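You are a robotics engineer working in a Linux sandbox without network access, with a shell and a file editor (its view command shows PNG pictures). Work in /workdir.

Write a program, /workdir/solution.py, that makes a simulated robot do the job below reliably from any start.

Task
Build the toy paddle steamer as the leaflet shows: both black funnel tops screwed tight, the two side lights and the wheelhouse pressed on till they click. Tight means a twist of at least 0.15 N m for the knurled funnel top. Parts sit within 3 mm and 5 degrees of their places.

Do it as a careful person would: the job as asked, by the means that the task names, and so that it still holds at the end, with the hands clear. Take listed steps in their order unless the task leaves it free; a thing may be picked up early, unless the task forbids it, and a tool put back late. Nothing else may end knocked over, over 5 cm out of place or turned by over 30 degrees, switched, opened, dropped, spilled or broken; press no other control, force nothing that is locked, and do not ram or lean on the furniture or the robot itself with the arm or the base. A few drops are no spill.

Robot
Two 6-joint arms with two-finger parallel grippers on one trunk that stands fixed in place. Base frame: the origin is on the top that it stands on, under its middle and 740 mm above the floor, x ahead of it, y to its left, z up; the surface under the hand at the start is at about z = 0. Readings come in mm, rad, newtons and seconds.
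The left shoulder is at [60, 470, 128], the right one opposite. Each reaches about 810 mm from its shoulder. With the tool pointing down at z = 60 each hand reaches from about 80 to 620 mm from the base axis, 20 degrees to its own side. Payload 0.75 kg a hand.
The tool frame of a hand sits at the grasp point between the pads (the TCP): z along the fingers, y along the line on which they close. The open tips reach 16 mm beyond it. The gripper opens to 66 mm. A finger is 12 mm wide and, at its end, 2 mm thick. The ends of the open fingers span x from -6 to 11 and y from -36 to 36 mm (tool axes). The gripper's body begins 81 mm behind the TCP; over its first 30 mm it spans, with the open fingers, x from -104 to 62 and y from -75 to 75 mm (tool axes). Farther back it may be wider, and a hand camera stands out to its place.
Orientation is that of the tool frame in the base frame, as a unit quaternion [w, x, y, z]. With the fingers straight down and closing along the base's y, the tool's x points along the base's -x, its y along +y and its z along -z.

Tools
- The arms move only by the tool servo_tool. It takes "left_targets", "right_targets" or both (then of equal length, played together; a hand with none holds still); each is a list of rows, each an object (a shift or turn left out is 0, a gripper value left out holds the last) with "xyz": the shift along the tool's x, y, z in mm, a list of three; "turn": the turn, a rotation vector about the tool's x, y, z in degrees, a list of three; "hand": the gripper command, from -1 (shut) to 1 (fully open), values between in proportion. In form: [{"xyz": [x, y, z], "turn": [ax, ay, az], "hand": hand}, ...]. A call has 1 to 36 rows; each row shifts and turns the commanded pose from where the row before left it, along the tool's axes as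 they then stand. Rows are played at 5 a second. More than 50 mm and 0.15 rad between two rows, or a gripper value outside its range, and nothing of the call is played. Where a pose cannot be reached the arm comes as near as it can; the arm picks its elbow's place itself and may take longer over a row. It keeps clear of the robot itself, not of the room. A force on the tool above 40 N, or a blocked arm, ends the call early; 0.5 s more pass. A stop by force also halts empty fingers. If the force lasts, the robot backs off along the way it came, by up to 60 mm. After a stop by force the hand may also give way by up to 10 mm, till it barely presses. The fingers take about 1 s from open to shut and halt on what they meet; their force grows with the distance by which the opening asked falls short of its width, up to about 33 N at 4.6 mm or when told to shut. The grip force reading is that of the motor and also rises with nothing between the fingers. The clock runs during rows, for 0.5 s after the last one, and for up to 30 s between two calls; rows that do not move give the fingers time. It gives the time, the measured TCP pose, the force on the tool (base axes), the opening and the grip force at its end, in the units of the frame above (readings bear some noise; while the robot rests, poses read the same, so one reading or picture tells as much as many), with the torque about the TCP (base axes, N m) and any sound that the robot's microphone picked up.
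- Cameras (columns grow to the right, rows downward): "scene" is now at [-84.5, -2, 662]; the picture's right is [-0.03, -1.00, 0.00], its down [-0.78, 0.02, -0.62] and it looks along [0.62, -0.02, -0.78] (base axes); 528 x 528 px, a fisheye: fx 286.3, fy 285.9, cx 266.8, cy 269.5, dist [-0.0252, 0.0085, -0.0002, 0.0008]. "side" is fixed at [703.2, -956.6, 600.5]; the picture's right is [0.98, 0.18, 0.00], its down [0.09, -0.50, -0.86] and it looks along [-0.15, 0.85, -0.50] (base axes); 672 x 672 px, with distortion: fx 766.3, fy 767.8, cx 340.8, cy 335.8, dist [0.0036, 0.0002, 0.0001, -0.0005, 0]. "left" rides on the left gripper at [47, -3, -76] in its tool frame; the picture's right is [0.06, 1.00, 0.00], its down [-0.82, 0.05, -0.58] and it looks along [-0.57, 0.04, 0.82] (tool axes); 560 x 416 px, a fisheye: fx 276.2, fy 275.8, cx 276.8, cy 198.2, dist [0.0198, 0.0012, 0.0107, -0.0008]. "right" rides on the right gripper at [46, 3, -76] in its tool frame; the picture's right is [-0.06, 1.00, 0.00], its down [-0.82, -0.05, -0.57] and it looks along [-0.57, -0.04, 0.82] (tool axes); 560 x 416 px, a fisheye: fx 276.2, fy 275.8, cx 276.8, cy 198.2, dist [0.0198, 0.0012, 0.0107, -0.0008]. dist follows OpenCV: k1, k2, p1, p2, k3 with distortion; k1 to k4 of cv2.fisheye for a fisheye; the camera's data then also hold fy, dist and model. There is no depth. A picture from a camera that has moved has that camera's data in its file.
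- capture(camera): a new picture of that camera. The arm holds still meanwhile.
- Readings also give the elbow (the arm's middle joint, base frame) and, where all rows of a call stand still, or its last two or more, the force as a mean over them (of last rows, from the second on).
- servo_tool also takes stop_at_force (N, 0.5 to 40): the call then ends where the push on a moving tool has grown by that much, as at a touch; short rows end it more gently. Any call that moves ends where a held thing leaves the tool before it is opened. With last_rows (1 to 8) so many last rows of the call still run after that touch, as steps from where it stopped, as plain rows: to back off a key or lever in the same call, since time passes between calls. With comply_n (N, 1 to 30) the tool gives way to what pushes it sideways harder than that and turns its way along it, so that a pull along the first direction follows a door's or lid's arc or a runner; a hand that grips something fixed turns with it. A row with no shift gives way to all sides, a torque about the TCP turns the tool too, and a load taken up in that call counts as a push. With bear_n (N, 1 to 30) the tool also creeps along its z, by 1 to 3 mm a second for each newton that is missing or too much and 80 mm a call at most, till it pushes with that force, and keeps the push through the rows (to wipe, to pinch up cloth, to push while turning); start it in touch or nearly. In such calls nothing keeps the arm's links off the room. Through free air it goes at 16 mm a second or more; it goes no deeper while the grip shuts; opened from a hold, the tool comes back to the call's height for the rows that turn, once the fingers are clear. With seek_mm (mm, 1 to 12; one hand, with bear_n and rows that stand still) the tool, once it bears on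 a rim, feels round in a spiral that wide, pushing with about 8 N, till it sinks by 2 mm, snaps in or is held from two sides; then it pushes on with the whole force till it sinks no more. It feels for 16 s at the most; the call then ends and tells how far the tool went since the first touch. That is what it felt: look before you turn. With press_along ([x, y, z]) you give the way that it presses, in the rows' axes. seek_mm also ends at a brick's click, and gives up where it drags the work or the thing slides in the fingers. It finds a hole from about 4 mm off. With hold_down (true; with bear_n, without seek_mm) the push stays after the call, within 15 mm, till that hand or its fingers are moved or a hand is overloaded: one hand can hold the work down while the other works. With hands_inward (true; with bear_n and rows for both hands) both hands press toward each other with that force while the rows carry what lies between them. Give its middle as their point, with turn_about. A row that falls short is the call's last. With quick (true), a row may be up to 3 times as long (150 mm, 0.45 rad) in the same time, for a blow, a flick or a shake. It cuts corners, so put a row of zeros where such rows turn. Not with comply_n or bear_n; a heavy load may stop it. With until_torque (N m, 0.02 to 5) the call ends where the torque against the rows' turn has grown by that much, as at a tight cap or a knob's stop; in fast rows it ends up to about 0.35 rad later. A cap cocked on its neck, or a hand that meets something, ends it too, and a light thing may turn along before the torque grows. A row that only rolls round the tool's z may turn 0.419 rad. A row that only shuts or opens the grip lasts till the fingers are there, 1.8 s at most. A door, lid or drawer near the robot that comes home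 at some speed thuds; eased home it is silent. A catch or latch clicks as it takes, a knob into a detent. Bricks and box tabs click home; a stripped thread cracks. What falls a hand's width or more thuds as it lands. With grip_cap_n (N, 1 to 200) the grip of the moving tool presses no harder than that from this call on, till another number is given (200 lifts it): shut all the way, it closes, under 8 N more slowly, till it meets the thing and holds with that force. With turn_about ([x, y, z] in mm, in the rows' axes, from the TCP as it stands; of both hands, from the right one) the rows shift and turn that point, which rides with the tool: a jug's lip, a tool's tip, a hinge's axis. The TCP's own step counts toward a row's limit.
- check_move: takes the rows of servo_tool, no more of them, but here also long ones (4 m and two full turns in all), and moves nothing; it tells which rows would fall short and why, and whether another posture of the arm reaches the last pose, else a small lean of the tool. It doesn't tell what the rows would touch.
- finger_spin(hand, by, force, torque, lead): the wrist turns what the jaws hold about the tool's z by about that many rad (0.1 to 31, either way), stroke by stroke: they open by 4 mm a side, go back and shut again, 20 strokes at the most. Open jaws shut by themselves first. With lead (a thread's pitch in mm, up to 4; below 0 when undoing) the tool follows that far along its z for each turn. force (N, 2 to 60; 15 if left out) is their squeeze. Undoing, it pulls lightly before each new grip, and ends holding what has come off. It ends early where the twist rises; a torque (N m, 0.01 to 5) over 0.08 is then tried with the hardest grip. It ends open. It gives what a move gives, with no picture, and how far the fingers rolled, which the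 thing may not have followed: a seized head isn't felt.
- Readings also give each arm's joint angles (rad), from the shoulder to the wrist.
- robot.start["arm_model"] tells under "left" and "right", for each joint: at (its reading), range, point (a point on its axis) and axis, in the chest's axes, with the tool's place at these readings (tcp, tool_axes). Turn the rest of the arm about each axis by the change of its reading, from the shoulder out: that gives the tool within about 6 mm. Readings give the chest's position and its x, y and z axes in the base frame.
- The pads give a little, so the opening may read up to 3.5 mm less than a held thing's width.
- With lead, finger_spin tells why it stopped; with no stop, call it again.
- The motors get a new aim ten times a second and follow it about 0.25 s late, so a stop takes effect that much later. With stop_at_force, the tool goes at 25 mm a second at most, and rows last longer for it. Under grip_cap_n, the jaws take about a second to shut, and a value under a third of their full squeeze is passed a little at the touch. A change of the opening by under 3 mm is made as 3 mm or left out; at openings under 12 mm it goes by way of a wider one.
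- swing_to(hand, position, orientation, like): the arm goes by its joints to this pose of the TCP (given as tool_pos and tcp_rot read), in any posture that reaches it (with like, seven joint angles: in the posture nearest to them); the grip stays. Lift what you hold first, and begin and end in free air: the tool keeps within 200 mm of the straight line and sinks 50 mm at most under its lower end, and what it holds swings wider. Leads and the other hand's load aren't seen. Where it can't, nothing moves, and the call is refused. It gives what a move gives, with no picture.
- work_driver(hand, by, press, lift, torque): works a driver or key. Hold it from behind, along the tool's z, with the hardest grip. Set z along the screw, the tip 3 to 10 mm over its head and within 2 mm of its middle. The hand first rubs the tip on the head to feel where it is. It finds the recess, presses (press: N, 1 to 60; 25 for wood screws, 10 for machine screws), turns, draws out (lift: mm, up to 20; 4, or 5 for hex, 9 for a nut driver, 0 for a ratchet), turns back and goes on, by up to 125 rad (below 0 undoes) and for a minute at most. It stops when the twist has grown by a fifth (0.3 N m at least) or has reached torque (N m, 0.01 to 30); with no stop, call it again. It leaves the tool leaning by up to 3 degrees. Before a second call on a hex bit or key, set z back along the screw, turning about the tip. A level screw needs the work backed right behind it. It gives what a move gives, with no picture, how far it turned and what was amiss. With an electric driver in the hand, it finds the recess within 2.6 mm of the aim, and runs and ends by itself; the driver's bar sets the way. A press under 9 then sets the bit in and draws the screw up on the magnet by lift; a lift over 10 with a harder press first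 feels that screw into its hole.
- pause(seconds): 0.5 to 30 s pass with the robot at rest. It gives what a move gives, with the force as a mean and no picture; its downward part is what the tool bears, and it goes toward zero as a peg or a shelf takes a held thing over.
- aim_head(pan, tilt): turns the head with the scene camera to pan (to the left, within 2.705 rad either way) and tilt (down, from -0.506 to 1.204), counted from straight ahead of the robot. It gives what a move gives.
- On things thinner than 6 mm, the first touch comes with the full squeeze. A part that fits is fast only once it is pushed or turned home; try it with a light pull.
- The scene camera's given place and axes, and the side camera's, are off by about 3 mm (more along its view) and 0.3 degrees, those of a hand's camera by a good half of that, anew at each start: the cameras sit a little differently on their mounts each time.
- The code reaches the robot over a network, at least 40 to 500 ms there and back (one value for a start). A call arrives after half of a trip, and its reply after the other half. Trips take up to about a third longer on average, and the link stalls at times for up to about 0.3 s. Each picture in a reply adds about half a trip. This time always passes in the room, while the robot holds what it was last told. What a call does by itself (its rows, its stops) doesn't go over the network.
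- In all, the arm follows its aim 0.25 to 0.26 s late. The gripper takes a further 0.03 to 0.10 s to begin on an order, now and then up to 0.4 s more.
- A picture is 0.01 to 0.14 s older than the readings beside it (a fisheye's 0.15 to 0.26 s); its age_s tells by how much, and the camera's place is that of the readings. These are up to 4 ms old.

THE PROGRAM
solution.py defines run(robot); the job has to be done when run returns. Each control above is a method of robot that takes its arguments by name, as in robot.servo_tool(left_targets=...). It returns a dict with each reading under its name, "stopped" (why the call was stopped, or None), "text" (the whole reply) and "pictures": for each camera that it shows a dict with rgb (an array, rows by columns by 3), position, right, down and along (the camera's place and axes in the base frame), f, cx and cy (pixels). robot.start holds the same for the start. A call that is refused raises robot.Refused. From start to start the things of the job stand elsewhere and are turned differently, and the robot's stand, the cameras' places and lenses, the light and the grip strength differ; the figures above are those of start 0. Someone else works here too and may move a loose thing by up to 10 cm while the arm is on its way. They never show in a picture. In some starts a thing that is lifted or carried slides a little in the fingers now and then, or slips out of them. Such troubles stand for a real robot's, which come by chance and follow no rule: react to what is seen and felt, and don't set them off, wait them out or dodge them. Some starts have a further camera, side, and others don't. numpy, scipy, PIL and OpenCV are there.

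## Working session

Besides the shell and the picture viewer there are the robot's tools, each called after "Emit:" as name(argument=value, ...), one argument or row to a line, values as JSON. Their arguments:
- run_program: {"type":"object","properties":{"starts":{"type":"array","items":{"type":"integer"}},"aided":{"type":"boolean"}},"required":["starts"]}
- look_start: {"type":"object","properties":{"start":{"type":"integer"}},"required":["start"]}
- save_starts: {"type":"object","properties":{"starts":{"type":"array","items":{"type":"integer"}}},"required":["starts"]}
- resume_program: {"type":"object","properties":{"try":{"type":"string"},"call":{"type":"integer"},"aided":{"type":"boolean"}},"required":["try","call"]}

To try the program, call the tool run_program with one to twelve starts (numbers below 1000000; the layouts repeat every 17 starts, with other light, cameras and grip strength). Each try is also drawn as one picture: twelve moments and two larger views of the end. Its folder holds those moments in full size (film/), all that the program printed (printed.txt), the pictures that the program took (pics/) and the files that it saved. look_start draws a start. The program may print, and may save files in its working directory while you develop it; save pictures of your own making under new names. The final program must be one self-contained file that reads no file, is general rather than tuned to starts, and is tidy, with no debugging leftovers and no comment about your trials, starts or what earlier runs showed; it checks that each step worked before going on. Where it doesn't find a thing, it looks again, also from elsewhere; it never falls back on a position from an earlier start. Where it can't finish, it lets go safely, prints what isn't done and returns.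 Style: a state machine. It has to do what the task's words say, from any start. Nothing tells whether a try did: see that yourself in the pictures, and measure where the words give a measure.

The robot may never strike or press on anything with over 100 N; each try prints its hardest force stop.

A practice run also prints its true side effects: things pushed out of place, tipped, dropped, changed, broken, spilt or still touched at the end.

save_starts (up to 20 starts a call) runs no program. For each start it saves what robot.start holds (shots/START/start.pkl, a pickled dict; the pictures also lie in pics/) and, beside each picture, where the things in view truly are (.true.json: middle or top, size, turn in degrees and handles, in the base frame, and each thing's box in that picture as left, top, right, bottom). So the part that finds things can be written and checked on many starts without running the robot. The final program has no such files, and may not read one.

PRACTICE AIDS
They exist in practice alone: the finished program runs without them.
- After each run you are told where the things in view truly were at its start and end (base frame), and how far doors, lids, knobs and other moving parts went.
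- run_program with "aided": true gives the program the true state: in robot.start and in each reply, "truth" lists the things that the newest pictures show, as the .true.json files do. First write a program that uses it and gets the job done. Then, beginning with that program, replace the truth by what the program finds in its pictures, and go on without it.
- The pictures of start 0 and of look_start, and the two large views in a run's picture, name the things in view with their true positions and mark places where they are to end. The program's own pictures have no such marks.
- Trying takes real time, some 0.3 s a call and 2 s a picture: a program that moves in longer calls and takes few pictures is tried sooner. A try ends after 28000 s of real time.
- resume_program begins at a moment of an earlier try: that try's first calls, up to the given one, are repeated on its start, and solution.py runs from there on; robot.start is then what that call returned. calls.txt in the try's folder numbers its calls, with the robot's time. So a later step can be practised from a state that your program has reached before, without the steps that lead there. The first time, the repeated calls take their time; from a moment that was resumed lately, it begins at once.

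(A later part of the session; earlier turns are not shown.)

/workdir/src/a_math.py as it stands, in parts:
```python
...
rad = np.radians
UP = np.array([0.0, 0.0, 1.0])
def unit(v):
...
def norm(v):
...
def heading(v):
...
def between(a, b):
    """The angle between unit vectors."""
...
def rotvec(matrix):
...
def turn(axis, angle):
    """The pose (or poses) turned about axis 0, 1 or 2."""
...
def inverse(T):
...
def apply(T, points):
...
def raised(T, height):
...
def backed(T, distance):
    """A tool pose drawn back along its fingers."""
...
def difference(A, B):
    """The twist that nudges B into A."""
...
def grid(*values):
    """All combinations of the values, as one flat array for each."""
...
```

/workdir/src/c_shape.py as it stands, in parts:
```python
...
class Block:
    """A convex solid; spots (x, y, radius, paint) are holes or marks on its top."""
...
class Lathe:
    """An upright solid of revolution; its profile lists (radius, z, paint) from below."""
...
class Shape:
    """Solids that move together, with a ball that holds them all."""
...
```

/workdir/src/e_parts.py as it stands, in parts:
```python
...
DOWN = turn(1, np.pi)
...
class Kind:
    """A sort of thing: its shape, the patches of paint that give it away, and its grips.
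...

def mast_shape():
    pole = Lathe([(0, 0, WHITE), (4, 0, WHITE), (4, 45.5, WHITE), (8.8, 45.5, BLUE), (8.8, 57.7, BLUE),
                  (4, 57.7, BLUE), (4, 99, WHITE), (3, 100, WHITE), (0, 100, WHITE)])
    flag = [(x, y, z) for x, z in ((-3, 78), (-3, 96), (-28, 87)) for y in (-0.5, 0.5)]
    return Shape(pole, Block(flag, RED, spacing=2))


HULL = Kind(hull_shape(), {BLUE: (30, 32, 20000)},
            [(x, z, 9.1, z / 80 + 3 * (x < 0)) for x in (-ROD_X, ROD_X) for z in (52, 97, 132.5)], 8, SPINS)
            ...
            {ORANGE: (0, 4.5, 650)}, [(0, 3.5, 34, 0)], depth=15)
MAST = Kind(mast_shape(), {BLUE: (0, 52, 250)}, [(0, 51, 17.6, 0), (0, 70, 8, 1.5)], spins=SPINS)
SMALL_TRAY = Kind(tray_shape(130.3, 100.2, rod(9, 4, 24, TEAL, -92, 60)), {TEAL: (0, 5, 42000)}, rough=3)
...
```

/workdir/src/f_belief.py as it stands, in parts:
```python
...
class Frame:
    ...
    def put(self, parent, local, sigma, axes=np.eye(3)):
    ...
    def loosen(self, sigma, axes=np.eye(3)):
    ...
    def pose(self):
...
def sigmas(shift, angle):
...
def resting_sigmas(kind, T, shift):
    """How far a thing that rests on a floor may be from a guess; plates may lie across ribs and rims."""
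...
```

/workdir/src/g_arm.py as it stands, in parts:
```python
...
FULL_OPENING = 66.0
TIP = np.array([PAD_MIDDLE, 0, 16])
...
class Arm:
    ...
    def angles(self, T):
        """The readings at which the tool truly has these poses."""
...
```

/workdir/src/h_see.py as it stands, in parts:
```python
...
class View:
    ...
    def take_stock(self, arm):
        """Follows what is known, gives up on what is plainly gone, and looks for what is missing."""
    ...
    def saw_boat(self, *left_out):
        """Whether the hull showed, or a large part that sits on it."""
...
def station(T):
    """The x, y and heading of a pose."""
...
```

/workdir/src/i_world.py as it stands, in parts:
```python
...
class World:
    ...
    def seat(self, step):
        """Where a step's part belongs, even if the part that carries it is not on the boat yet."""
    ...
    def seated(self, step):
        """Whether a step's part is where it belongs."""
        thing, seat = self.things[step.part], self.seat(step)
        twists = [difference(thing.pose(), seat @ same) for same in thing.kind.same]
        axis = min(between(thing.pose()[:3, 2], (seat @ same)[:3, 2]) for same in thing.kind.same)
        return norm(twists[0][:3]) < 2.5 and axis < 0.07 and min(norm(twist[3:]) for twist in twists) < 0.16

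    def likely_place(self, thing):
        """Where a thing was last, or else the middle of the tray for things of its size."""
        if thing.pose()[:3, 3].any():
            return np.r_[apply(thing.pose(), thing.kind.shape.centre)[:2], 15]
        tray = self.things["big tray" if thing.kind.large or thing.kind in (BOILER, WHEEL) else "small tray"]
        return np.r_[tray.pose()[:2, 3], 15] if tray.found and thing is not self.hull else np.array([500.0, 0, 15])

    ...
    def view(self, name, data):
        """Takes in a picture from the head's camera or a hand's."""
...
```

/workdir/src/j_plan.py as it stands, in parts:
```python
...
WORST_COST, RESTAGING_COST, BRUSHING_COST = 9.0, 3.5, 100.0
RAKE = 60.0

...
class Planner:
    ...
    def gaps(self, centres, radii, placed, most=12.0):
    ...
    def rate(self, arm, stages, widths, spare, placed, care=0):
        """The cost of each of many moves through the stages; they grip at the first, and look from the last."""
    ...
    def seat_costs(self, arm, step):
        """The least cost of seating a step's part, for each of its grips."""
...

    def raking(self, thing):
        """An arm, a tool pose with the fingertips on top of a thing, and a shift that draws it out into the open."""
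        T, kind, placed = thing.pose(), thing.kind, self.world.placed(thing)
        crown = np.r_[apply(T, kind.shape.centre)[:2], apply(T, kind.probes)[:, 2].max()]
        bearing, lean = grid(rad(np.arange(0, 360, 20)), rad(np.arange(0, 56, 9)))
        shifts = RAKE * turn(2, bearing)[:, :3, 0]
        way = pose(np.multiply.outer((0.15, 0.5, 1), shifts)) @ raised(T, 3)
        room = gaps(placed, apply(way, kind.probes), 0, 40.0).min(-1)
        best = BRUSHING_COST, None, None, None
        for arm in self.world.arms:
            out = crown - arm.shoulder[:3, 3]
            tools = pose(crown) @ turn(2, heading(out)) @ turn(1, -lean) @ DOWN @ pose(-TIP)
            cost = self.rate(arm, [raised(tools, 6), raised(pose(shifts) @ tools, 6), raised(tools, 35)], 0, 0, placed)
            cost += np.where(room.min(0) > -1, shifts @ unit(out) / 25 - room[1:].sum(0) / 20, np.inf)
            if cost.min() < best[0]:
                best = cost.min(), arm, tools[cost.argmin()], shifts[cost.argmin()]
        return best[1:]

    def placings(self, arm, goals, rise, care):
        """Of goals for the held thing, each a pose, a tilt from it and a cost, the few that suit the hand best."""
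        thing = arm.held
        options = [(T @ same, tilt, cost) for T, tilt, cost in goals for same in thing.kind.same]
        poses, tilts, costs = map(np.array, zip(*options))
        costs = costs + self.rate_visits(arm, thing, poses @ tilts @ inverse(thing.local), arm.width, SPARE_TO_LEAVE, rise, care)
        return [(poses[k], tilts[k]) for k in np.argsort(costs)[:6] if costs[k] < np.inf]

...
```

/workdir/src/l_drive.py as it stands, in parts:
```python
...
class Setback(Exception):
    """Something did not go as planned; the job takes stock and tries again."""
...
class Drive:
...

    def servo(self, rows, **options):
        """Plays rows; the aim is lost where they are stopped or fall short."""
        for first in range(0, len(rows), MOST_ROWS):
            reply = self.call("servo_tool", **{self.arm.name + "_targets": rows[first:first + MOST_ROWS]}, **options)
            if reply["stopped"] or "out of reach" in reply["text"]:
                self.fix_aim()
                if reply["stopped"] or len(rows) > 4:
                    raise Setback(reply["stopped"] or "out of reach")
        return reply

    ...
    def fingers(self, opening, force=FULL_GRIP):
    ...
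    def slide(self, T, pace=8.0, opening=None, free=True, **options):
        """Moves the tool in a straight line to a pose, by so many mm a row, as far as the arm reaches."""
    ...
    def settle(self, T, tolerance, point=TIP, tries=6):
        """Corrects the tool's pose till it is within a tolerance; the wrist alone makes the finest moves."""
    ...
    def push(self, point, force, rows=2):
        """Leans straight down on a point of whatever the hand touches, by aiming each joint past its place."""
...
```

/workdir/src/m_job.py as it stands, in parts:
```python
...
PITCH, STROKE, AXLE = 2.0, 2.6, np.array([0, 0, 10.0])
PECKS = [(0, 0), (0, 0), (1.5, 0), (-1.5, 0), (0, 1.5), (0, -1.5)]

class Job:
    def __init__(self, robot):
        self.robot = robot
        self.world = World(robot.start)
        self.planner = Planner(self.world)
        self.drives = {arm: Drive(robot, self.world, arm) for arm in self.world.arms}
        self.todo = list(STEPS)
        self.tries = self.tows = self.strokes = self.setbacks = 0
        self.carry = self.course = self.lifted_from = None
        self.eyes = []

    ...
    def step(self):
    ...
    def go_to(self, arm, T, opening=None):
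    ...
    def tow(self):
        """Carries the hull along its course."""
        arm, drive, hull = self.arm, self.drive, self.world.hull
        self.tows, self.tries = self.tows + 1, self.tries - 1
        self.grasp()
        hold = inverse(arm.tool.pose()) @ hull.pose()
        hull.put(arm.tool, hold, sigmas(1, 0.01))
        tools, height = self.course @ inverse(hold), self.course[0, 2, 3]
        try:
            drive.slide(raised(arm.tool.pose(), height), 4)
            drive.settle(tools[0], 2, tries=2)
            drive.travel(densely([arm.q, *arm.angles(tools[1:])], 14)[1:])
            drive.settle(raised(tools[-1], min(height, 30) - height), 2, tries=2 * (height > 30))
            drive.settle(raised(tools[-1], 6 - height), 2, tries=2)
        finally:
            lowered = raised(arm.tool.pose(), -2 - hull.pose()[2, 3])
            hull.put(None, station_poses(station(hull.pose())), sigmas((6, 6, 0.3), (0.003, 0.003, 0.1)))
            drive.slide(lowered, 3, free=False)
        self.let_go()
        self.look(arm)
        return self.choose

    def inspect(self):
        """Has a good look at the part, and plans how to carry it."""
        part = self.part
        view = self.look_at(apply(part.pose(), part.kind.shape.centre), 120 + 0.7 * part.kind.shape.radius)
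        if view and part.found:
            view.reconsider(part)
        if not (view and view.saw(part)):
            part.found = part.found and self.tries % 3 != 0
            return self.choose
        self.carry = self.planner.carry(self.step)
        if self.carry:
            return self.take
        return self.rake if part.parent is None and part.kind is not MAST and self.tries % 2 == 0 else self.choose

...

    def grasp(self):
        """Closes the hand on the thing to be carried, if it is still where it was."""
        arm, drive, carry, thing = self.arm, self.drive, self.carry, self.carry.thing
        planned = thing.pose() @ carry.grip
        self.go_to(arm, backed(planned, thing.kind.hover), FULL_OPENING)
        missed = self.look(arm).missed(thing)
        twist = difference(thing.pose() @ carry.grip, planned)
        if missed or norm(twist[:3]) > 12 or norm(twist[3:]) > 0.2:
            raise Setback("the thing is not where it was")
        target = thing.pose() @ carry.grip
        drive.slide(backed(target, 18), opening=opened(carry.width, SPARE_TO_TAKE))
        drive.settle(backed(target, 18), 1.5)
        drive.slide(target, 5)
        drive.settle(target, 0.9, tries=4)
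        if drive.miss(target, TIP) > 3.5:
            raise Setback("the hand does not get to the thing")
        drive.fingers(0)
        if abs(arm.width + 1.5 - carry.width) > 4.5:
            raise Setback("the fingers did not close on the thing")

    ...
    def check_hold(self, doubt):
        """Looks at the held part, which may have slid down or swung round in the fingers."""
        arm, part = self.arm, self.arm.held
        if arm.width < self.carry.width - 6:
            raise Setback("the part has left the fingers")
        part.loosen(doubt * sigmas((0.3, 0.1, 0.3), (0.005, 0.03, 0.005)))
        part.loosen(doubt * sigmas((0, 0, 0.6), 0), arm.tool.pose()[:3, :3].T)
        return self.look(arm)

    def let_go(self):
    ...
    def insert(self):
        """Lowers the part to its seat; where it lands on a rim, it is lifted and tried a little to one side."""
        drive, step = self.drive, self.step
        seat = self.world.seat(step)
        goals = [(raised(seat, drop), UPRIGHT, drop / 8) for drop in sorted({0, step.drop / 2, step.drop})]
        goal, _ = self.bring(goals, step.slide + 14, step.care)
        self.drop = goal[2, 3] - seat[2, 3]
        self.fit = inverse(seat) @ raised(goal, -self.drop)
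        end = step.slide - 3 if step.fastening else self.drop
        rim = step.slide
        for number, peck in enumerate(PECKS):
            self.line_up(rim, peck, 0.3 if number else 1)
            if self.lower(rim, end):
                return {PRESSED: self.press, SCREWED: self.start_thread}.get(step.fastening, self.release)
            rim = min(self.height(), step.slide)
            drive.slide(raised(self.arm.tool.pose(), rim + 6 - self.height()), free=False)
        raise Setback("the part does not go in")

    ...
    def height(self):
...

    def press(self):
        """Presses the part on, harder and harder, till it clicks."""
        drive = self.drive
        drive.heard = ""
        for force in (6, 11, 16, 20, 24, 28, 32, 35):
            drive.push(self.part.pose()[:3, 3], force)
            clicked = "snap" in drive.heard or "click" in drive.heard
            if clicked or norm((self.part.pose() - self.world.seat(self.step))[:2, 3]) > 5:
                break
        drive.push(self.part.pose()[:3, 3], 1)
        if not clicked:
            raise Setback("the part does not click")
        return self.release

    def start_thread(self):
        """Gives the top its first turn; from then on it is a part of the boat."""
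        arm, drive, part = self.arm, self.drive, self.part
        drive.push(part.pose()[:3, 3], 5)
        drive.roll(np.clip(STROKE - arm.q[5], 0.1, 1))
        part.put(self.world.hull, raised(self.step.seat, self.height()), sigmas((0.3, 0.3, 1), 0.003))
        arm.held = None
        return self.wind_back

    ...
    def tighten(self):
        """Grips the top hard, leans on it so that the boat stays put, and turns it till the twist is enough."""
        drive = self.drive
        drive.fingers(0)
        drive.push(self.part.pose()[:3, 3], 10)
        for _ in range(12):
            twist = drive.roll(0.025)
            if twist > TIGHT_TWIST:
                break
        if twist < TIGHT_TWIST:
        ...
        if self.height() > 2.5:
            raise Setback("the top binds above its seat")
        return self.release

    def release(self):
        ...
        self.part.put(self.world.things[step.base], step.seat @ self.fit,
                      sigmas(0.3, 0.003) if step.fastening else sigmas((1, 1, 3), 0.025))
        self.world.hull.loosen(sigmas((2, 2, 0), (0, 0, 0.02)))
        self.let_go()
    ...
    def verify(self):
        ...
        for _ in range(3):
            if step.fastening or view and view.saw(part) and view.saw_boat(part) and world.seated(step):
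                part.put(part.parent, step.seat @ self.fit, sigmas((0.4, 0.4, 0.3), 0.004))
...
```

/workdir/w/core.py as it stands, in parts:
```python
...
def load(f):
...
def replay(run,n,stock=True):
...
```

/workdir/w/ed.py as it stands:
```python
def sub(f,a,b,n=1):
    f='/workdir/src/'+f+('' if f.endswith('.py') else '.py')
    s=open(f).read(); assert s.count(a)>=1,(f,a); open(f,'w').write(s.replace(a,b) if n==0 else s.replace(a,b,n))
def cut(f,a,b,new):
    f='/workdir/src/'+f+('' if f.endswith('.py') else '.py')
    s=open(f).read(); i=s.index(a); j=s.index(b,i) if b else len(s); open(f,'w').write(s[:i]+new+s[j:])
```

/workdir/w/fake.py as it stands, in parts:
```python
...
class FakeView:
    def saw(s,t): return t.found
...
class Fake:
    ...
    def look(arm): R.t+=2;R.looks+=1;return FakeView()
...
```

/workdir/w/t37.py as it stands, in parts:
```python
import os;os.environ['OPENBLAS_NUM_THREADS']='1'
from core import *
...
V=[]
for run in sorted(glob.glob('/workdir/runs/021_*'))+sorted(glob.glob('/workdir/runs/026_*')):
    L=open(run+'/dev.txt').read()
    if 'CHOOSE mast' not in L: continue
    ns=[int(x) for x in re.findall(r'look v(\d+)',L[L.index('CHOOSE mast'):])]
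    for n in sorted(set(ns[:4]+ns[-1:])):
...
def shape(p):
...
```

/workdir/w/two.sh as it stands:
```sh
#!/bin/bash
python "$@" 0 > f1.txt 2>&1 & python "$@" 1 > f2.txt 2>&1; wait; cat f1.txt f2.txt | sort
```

```bash
cd /workdir/w; cat > p3.py <<'E'
from ed import *
cut('e_parts','''def mast_shape():''','''HULL = Kind(''','''def mast_shape():
    pole = Lathe([(0, 0, PALE), (4, 0, PALE), (4, 46, PALE), (9, 46, BLUE), (9, 57.8, BLUE),
                  (4, 57.8, BLUE), (4, 99, PALE), (3, 100, PALE), (0, 100, PALE)])
    flag = [(x, y, z) for x, z in ((-3, 77), (-3, 96), (-25, 85.5), (-25, 86.5)) for y in (-0.7, 0.7)]
    return Shape(pole, Block(flag, RED, spacing=1.2))


''')
sub('e_parts','[(0, 51, 17.6, 0), (0, 70, 8, 1.5)]','[(0, 51, 18, 0), (0, 70, 8, 1.5)]')
E
python p3.py; cat > t38.py <<'E'
import os;os.environ['OPENBLAS_NUM_THREADS']='1'
from core import *
import sys,re
for run in (sorted(glob.glob('/workdir/runs/026_*')))[int(sys.argv[1])::2]:
    L=open(run+'/dev.txt').read()
    if 'CHOOSE mast' not in L: continue
    ns=[int(x) for x in re.findall(r'look v(\d+)',L[L.index('CHOOSE mast'):])];row=[]
    for n in ns:
        job,v=replay(run,n,False);W=job.world;th=W.things['mast']
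        ref=th.parent.pose() if th.parent is not None else np.eye(4)
        y0=th.local.copy()
        th.loosen(sigmas((.5,.5,1),(0,0,.08)),ref[:3,:3].T)
        v.take_stock(W.arms[0])
        d=ref[:3,:3]@rotvec(th.local[:3,:3]@y0[:3,:3].T)
        row.append('%s %.2f %+.1f'%('t' if th.parent is None else 'B' if isinstance(th.parent,Thing) else 'h',v.fits[th].score if th in v.fits else 0,np.degrees(d[2])))
    print(run[-7:],' | '.join(row),'final %.1f'%np.degrees(heading((inverse(W.hull.pose())@th.pose())[:3,0])))
E
./two.sh t38.py
```

```text
start27 t 0.67 +0.2 | t 0.69 +0.2 | h 0.47 -4.9 | h 0.45 -4.7 | h 0.46 -4.1 | h 0.44 -4.6 | h 0.46 -6.1 | h 0.46 -5.6 | h 0.46 -5.5 | B 0.57 -3.2 final -3.7
start31 t 0.71 -0.8 | t 0.74 -0.8 | h 0.59 -1.3 | h 0.69 +2.1 | h 0.69 +2.5 | B 0.60 +3.2 final 3.5
start32 t 0.66 +0.5 | t 0.73 +0.5 | h 0.61 -0.3 | h 0.58 +2.6 | h 0.56 +2.7 | B 0.57 +4.2 final 4.2
start34 t 0.72 +1.5 | t 0.71 +1.1 | h 0.55 -0.6 | h 0.65 -0.5 | h 0.61 -0.4 | B 0.57 +1.2 final 0.7
start35 t 0.64 +0.4 | t 0.70 +0.9 | h 0.56 -0.1 | h 0.52 +0.9 | h 0.52 +0.9 | B 0.51 +0.8 final 1.0
start38 t 0.76 +1.1 | t 0.73 +1.0 | h 0.54 -3.9 | h 0.64 -3.5 | h 0.63 -2.5 | B 0.53 +0.5 final 0.2
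start41 t 0.56 +2.4 | t 0.61 +1.7 | h 0.46 -5.0 | h 0.43 -4.3 | h 0.47 -4.7 | h 0.46 -5.3 | h 0.44 -3.9 | B 0.45 -1.8 | B 0.46 -2.8 final -2.6
```

```bash
cd /workdir/w; cat > p4.py <<'E'
from ed import *
cut('j_plan','''    def raking(self, thing):''','''    def placings(''','''    def raking(self, thing):
        """An arm, and two tool poses between which the shut fingertips sweep a thing out into the open."""
        placed = self.world.placed(thing)
        points, middle = (apply(thing.pose(), own) for own in (thing.kind.probes, thing.kind.shape.centre))
        bearing, swing, lean, bite = grid(rad(np.arange(0, 360, 20)), rad([-30, 0, 30]), rad(np.arange(0, 56, 9)), (2, 5, 9))
        ways = turn(2, bearing)[:, :3, 0]
        behind = ((middle - points) @ ways.T).max(0)[:, None] + 8
        tips = middle - behind * ways + np.outer(points[:, 2].max() - middle[2] - bite, UP)
        room = gaps(placed, apply(pose(np.multiply.outer((0.2, 0.5, 1), RAKE * ways) + 2 * UP), points), 0, 30.0).min(-1)
        best = BRUSHING_COST, None, None, None
        for arm in self.world.arms:
            out = middle - arm.shoulder[:3, 3]
            starts = pose(tips) @ turn(2, heading(out) + swing) @ turn(1, -lean) @ DOWN @ pose(-TIP - (4, 0, 0))
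            halfway, ends = (pose(share * (behind + RAKE) * ways) @ starts for share in (0.5, 1))
            cost = self.rate(arm, [starts, raised(starts, 35)], 0, 0, self.world.placed())
            cost += self.rate(arm, [halfway, ends], 0, 0, placed)
            cost += np.where(room.min(0) > -1, 2 * ways @ unit(out) - room[1:].sum(0) / 6 - bite / 2, np.inf)
            if cost.min() < best[0]:
                best = cost.min(), arm, starts[cost.argmin()], ends[cost.argmin()]
        return best[1:]

''')
sub('j_plan','RAKE = 60.0','RAKE = 30.0')
cut('m_job','''        return self.rake if part.parent is None''','''    def grasp(self):''','''        seatable = any(self.planner.seat_costs(arm, self.step).min() < BRUSHING_COST for arm in self.world.arms)
        return self.rake if seatable and part.parent is None and part.kind is not MAST and self.tries % 2 == 0 else self.choose

    def rake(self):
        """Sweeps a part that no grip can get at out into the open, with the tips of the shut fingers."""
        part = self.part
        arm, start, end = self.planner.raking(part)
        if arm is None:
            return self.choose
        drive, before = self.drives[arm], part.pose()
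        self.go_to(arm, raised(start, 35), FULL_OPENING)
        missed = self.look(arm).missed(part)
        shift = (part.pose() - before)[:3, 3]
        if missed or norm(shift) > 12:
            return self.choose
        start, end = pose(shift) @ start, pose(shift) @ end
        drive.fingers(0)
        drive.settle(raised(start, 8), 1.2)
        drive.slide(raised(start, -3), 3, free=False)
        drive.slide(raised(end, -3), 4, free=False)
        swept = pose(RAKE * unit((end - start)[:3, 3])) @ part.pose()
        part.put(None, swept, resting_sigmas(part.kind, swept, 10))
        drive.slide(raised(arm.tool.pose(), 35), 5, free=False)
        return self.choose

''')
sub('m_job','''        part.loosen(doubt * sigmas((0, 0, 0.6), 0), arm.tool.pose()[:3, :3].T)
''','''        part.loosen(doubt * sigmas((0, 0, 0.6), (0, 0, 0.07 * (part.kind is MAST))), arm.tool.pose()[:3, :3].T)
''')
sub('m_job','''        rim = step.slide
        for number''','''        rim, drive.heard, self.fast = step.slide, "", False
        for number''')
sub('m_job','''        self.carry = self.course = self.lifted_from = None
''','''        self.carry = self.course = self.lifted_from = self.fit = None
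        self.fast = False
''')
sub('m_job','''        self.drop = goal[2, 3] - seat[2, 3]
        self.fit = inverse(seat) @ raised(goal, -self.drop)
        end = step.slide - 3 if step.fastening else self.drop
''','''        drop = goal[2, 3] - seat[2, 3]
        self.fit = inverse(seat) @ raised(goal, -drop)
        end = step.slide - 3 if step.fastening else drop
''')
cut('m_job','''    def press(self):''','''    def start_thread(self):''','''    def bear_down(self):
        """Leans on the part, harder and harder, till it clicks or the hand slides past it."""
        drive, part = self.drive, self.part
        home = raised(self.arm.tool.pose(), -self.height())
        with suppress(Setback):
            for force in PRESSES:
                off = (self.arm.tool.pose() - home)[:3, 3]
                if drive.clicked() or norm(off[:2]) > 5 or off[2] < -2.5:
                    break
                drive.push(part.pose()[:3, 3], force)
        drive.push(part.pose()[:3, 3], 1)
        self.fast = drive.clicked()

    def press(self):
        """Presses the held part on till it clicks."""
        self.bear_down()
        return self.release

    def thumb(self):
        """Presses a part that stands on its peg without having clicked, with the tips of the shut fingers."""
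        arm, drive, part = self.arm, self.drive, self.part
        if self.look(arm).saw(part) and norm((part.pose() - self.world.seat(self.step))[:3, 3]) < 7:
            axes = arm.tool.pose()[:3, :3]
            nail = TIP - (4 * np.clip(10 * axes[2, 0], -1, 1), 0, 0)
            tool = pose(apply(part.pose(), part.kind.shape.high * UP), axes) @ pose(-nail)
            drive.fingers(0)
            drive.slide(raised(tool, 8))
            drive.settle(raised(tool, 5), 0.8, nail)
            drive.slide(raised(tool, -2), 3, free=False)
            self.bear_down()
            drive.slide(backed(arm.tool.pose(), 25), 7)
        return self.verify

''')
sub('m_job','''PECKS = [''','''PRESSES = (6, 11, 16, 20, 24, 28, 31)
PECKS = [''')
sub('m_job','''            raise Setback("the top binds above its seat")
''','''            raise Setback("the top binds above its seat")
        self.fast = True
''')
sub('m_job','''sigmas(0.3, 0.003) if step.fastening else sigmas((1, 1, 3), 0.025))''','''sigmas(0.3, 0.003) if self.fast else sigmas((1, 1, 3), (0.025, 0.025, 0.06)))''')
sub('m_job','''        self.let_go()
        return self.verify
''','''        self.let_go()
        return self.thumb if step.fastening and not self.fast else self.verify
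''')
sub('m_job','''            if step.fastening or view and view.saw(part) and view.saw_boat(part) and world.seated(step):''','''            shown = view and view.saw(part) and view.saw_boat(part)
            if self.fast if step.fastening else shown and world.seated(step):''')
sub('l_drive','''    def servo(self, rows''','''    def clicked(self):
        return "snap" in self.heard or "click" in self.heard

    def servo(self, rows''')
cut('i_world','''        twists = [difference(thing.pose(), seat @ same)''','''    def likely_place''','''        twists = [difference(thing.pose(), seat @ same) for same in thing.kind.same]
        axis = min(between(thing.pose()[:3, 2], (seat @ same)[:3, 2]) for same in thing.kind.same)
        return norm(twists[0][:3]) < 2.5 and (axis if thing.kind.round else norm(twists[0][3:])) < 0.07

''')
sub('i_world','''        twists = [difference(thing.pose(), seat @ same) for same in thing.kind.same]
''','''        twist = difference(thing.pose(), seat)
''')
sub('i_world','''norm(twists[0][:3]) < 2.5 and (axis if thing.kind.round else norm(twists[0][3:])) < 0.07''','''norm(twist[:3]) < 2.5 and (axis if thing.kind.round else norm(twist[3:])) < 0.07''')
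E
python p4.py; grep -n "self.drop" ../src/*.py dev.py fake.py; cat > t39.py <<'E'
from core import *
job=load('/workdir/runs/026_start19/s0638_rake.pkl');t=time.time()
a,s,e=job.planner.raking(job.part);print(time.time()-t)
print(job.part.pose()[:3,3],station(job.world.things['small tray'].pose()),job.world.things['wheelhouse'].pose()[:3,3])
print(a.name,apply(s,TIP),apply(e,TIP),s[:3,2],a.angles(s))
E
python t39.py; cat build.py
```

```text
../src/e_parts.py:164:        self.slide, self.fastening, self.drop = slide, fastening, drop
0.2788856029510498
[656.54  85.13  -0.3 ] [547.18 199.28   0.01] [657.47 145.89   2.92]
left [655.36 105.05  12.51] [664.37  53.93  12.51] [ 0.59 -0.38 -0.71] [-0.53  0.9   1.   -0.1   0.47  0.06]
import glob,sys,base64
src=''.join(open(f).read() for f in sorted(glob.glob('/workdir/src/[a-z]_*.py')))
import os,pickle
def when(a):
    n=int(os.path.basename(a)[1:5]);f=open(os.path.dirname(a)+'/calls.pkl','rb');t=0
    while True:
        try: c=pickle.load(f)
        except EOFError: return t
        if c[0]>n: return t
        t=float(c[3].get('t',t))
args=sys.argv[1:]
if 'final' not in args:
    src+=open('/workdir/w/dev.py').read()
    for a in args:
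        if a.endswith('.pkl'): src+='\nRESUME = {**(RESUME or {}), %r: %r}\n'%(when(a),base64.b64encode(open(a,'rb').read()).decode())
        elif a.endswith('.py'): src+='\n'+open(a).read()
        else: src+='\ndef dev_stop(job, name):\n    return %s\n'%a
compile(src,'solution.py','exec');open('/workdir/solution.py','w').write(src);print(len(src.split('\n')),'lines')
```

```bash
cd /workdir; ls; ls src w; wc -l src/*.py; cat w/build.py
```

```text
old
pics
runs
shots
solution.py
src
start0
w
src:
a_math.py
b_colour.py
c_shape.py
d_edges.py
e_parts.py
f_belief.py
g_arm.py
h_see.py
i_world.py
j_plan.py
k_harbour.py
l_drive.py
m_job.py

w:
ba.py
ba1.pkl
build.py
cmp.py
col_0.pkl
col_1.pkl
core.py
dev.py
dry.py
e.py
e2.py
e3.py
e4.py
e5.py
ed.py
exlib.py
f1.txt
f2.txt
fake.py
fk.sh
fk_011_start1.txt
fk_011_start2.txt
fk_011_start3.txt
fk_011_start4.txt
fk_014_start10.txt
fk_014_start11.txt
fk_014_start12.txt
fk_014_start13.txt
fk_014_start14.txt
fk_014_start15.txt
fk_014_start16.txt
fk_014_start6.txt
fk_014_start7.txt
fk_014_start8.txt
fk_014_start9.txt
fk_021_start17.txt
geo.py
jd.py
kin0.py
lg.sh
m.py
maps.py
mast.py
mock.py
mont.py
p1.py
p2.py
p3.py
p4.py
par.json
plot.py
rect.py
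reg.py
reg_a_0.pkl
reg_a_1.pkl
reg_b_0.pkl
reg_b_1.pkl
reg_c_0.pkl
reg_c_1.pkl
regcmp.py
resurvey.py
s1.py
s2.py
s3.py
s4.py
s5.py
s6.py
s7.py
s8.py
s9.py
scene_a.png
shapes.py
side_a.png
side_b.png
side_c.png
stats.py
t.png
t.py
t0x.png
t1.py
t10.py
t11.py
t12.py
t13.py
t14.py
t15.py
t16.py
t17.py
t18.py
t19.py
t2.png
t2.py
t20.py
t21.py
t22.py
t23.py
t24.py
t3.py
t30.py
t31.py
t32.py
t33.py
t34.py
t35.py
t36.py
t37.py
t38.py
t39.py
t4.py
t5.py
t6.py
t6x.png
t7.py
t8.py
t9.py
tune.py
two.sh
x1.py
x2.py
x3.py
x4.py
x5.py
x6.py
xskip.py
   118 src/a_math.py
   137 src/b_colour.py
   208 src/c_shape.py
    87 src/d_edges.py
   189 src/e_parts.py
   104 src/f_belief.py
   172 src/g_arm.py
   338 src/h_see.py
    91 src/i_world.py
   261 src/j_plan.py
   156 src/k_harbour.py
   186 src/l_drive.py
   536 src/m_job.py
  2583 total
import glob,sys,base64
src=''.join(open(f).read() for f in sorted(glob.glob('/workdir/src/[a-z]_*.py')))
import os,pickle
def when(a):
    n=int(os.path.basename(a)[1:5]);f=open(os.path.dirname(a)+'/calls.pkl','rb');t=0
    while True:
        try: c=pickle.load(f)
        except EOFError: return t
        if c[0]>n: return t
        t=float(c[3].get('t',t))
args=sys.argv[1:]
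if 'final' not in args:
    src+=open('/workdir/w/dev.py').read()
    for a in args:
        if a.endswith('.pkl'): src+='\nRESUME = {**(RESUME or {}), %r: %r}\n'%(when(a),base64.b64encode(open(a,'rb').read()).decode())
        elif a.endswith('.py'): src+='\n'+open(a).read()
        else: src+='\ndef dev_stop(job, name):\n    return %s\n'%a
compile(src,'solution.py','exec');open('/workdir/solution.py','w').write(src);print(len(src.split('\n')),'lines')
```

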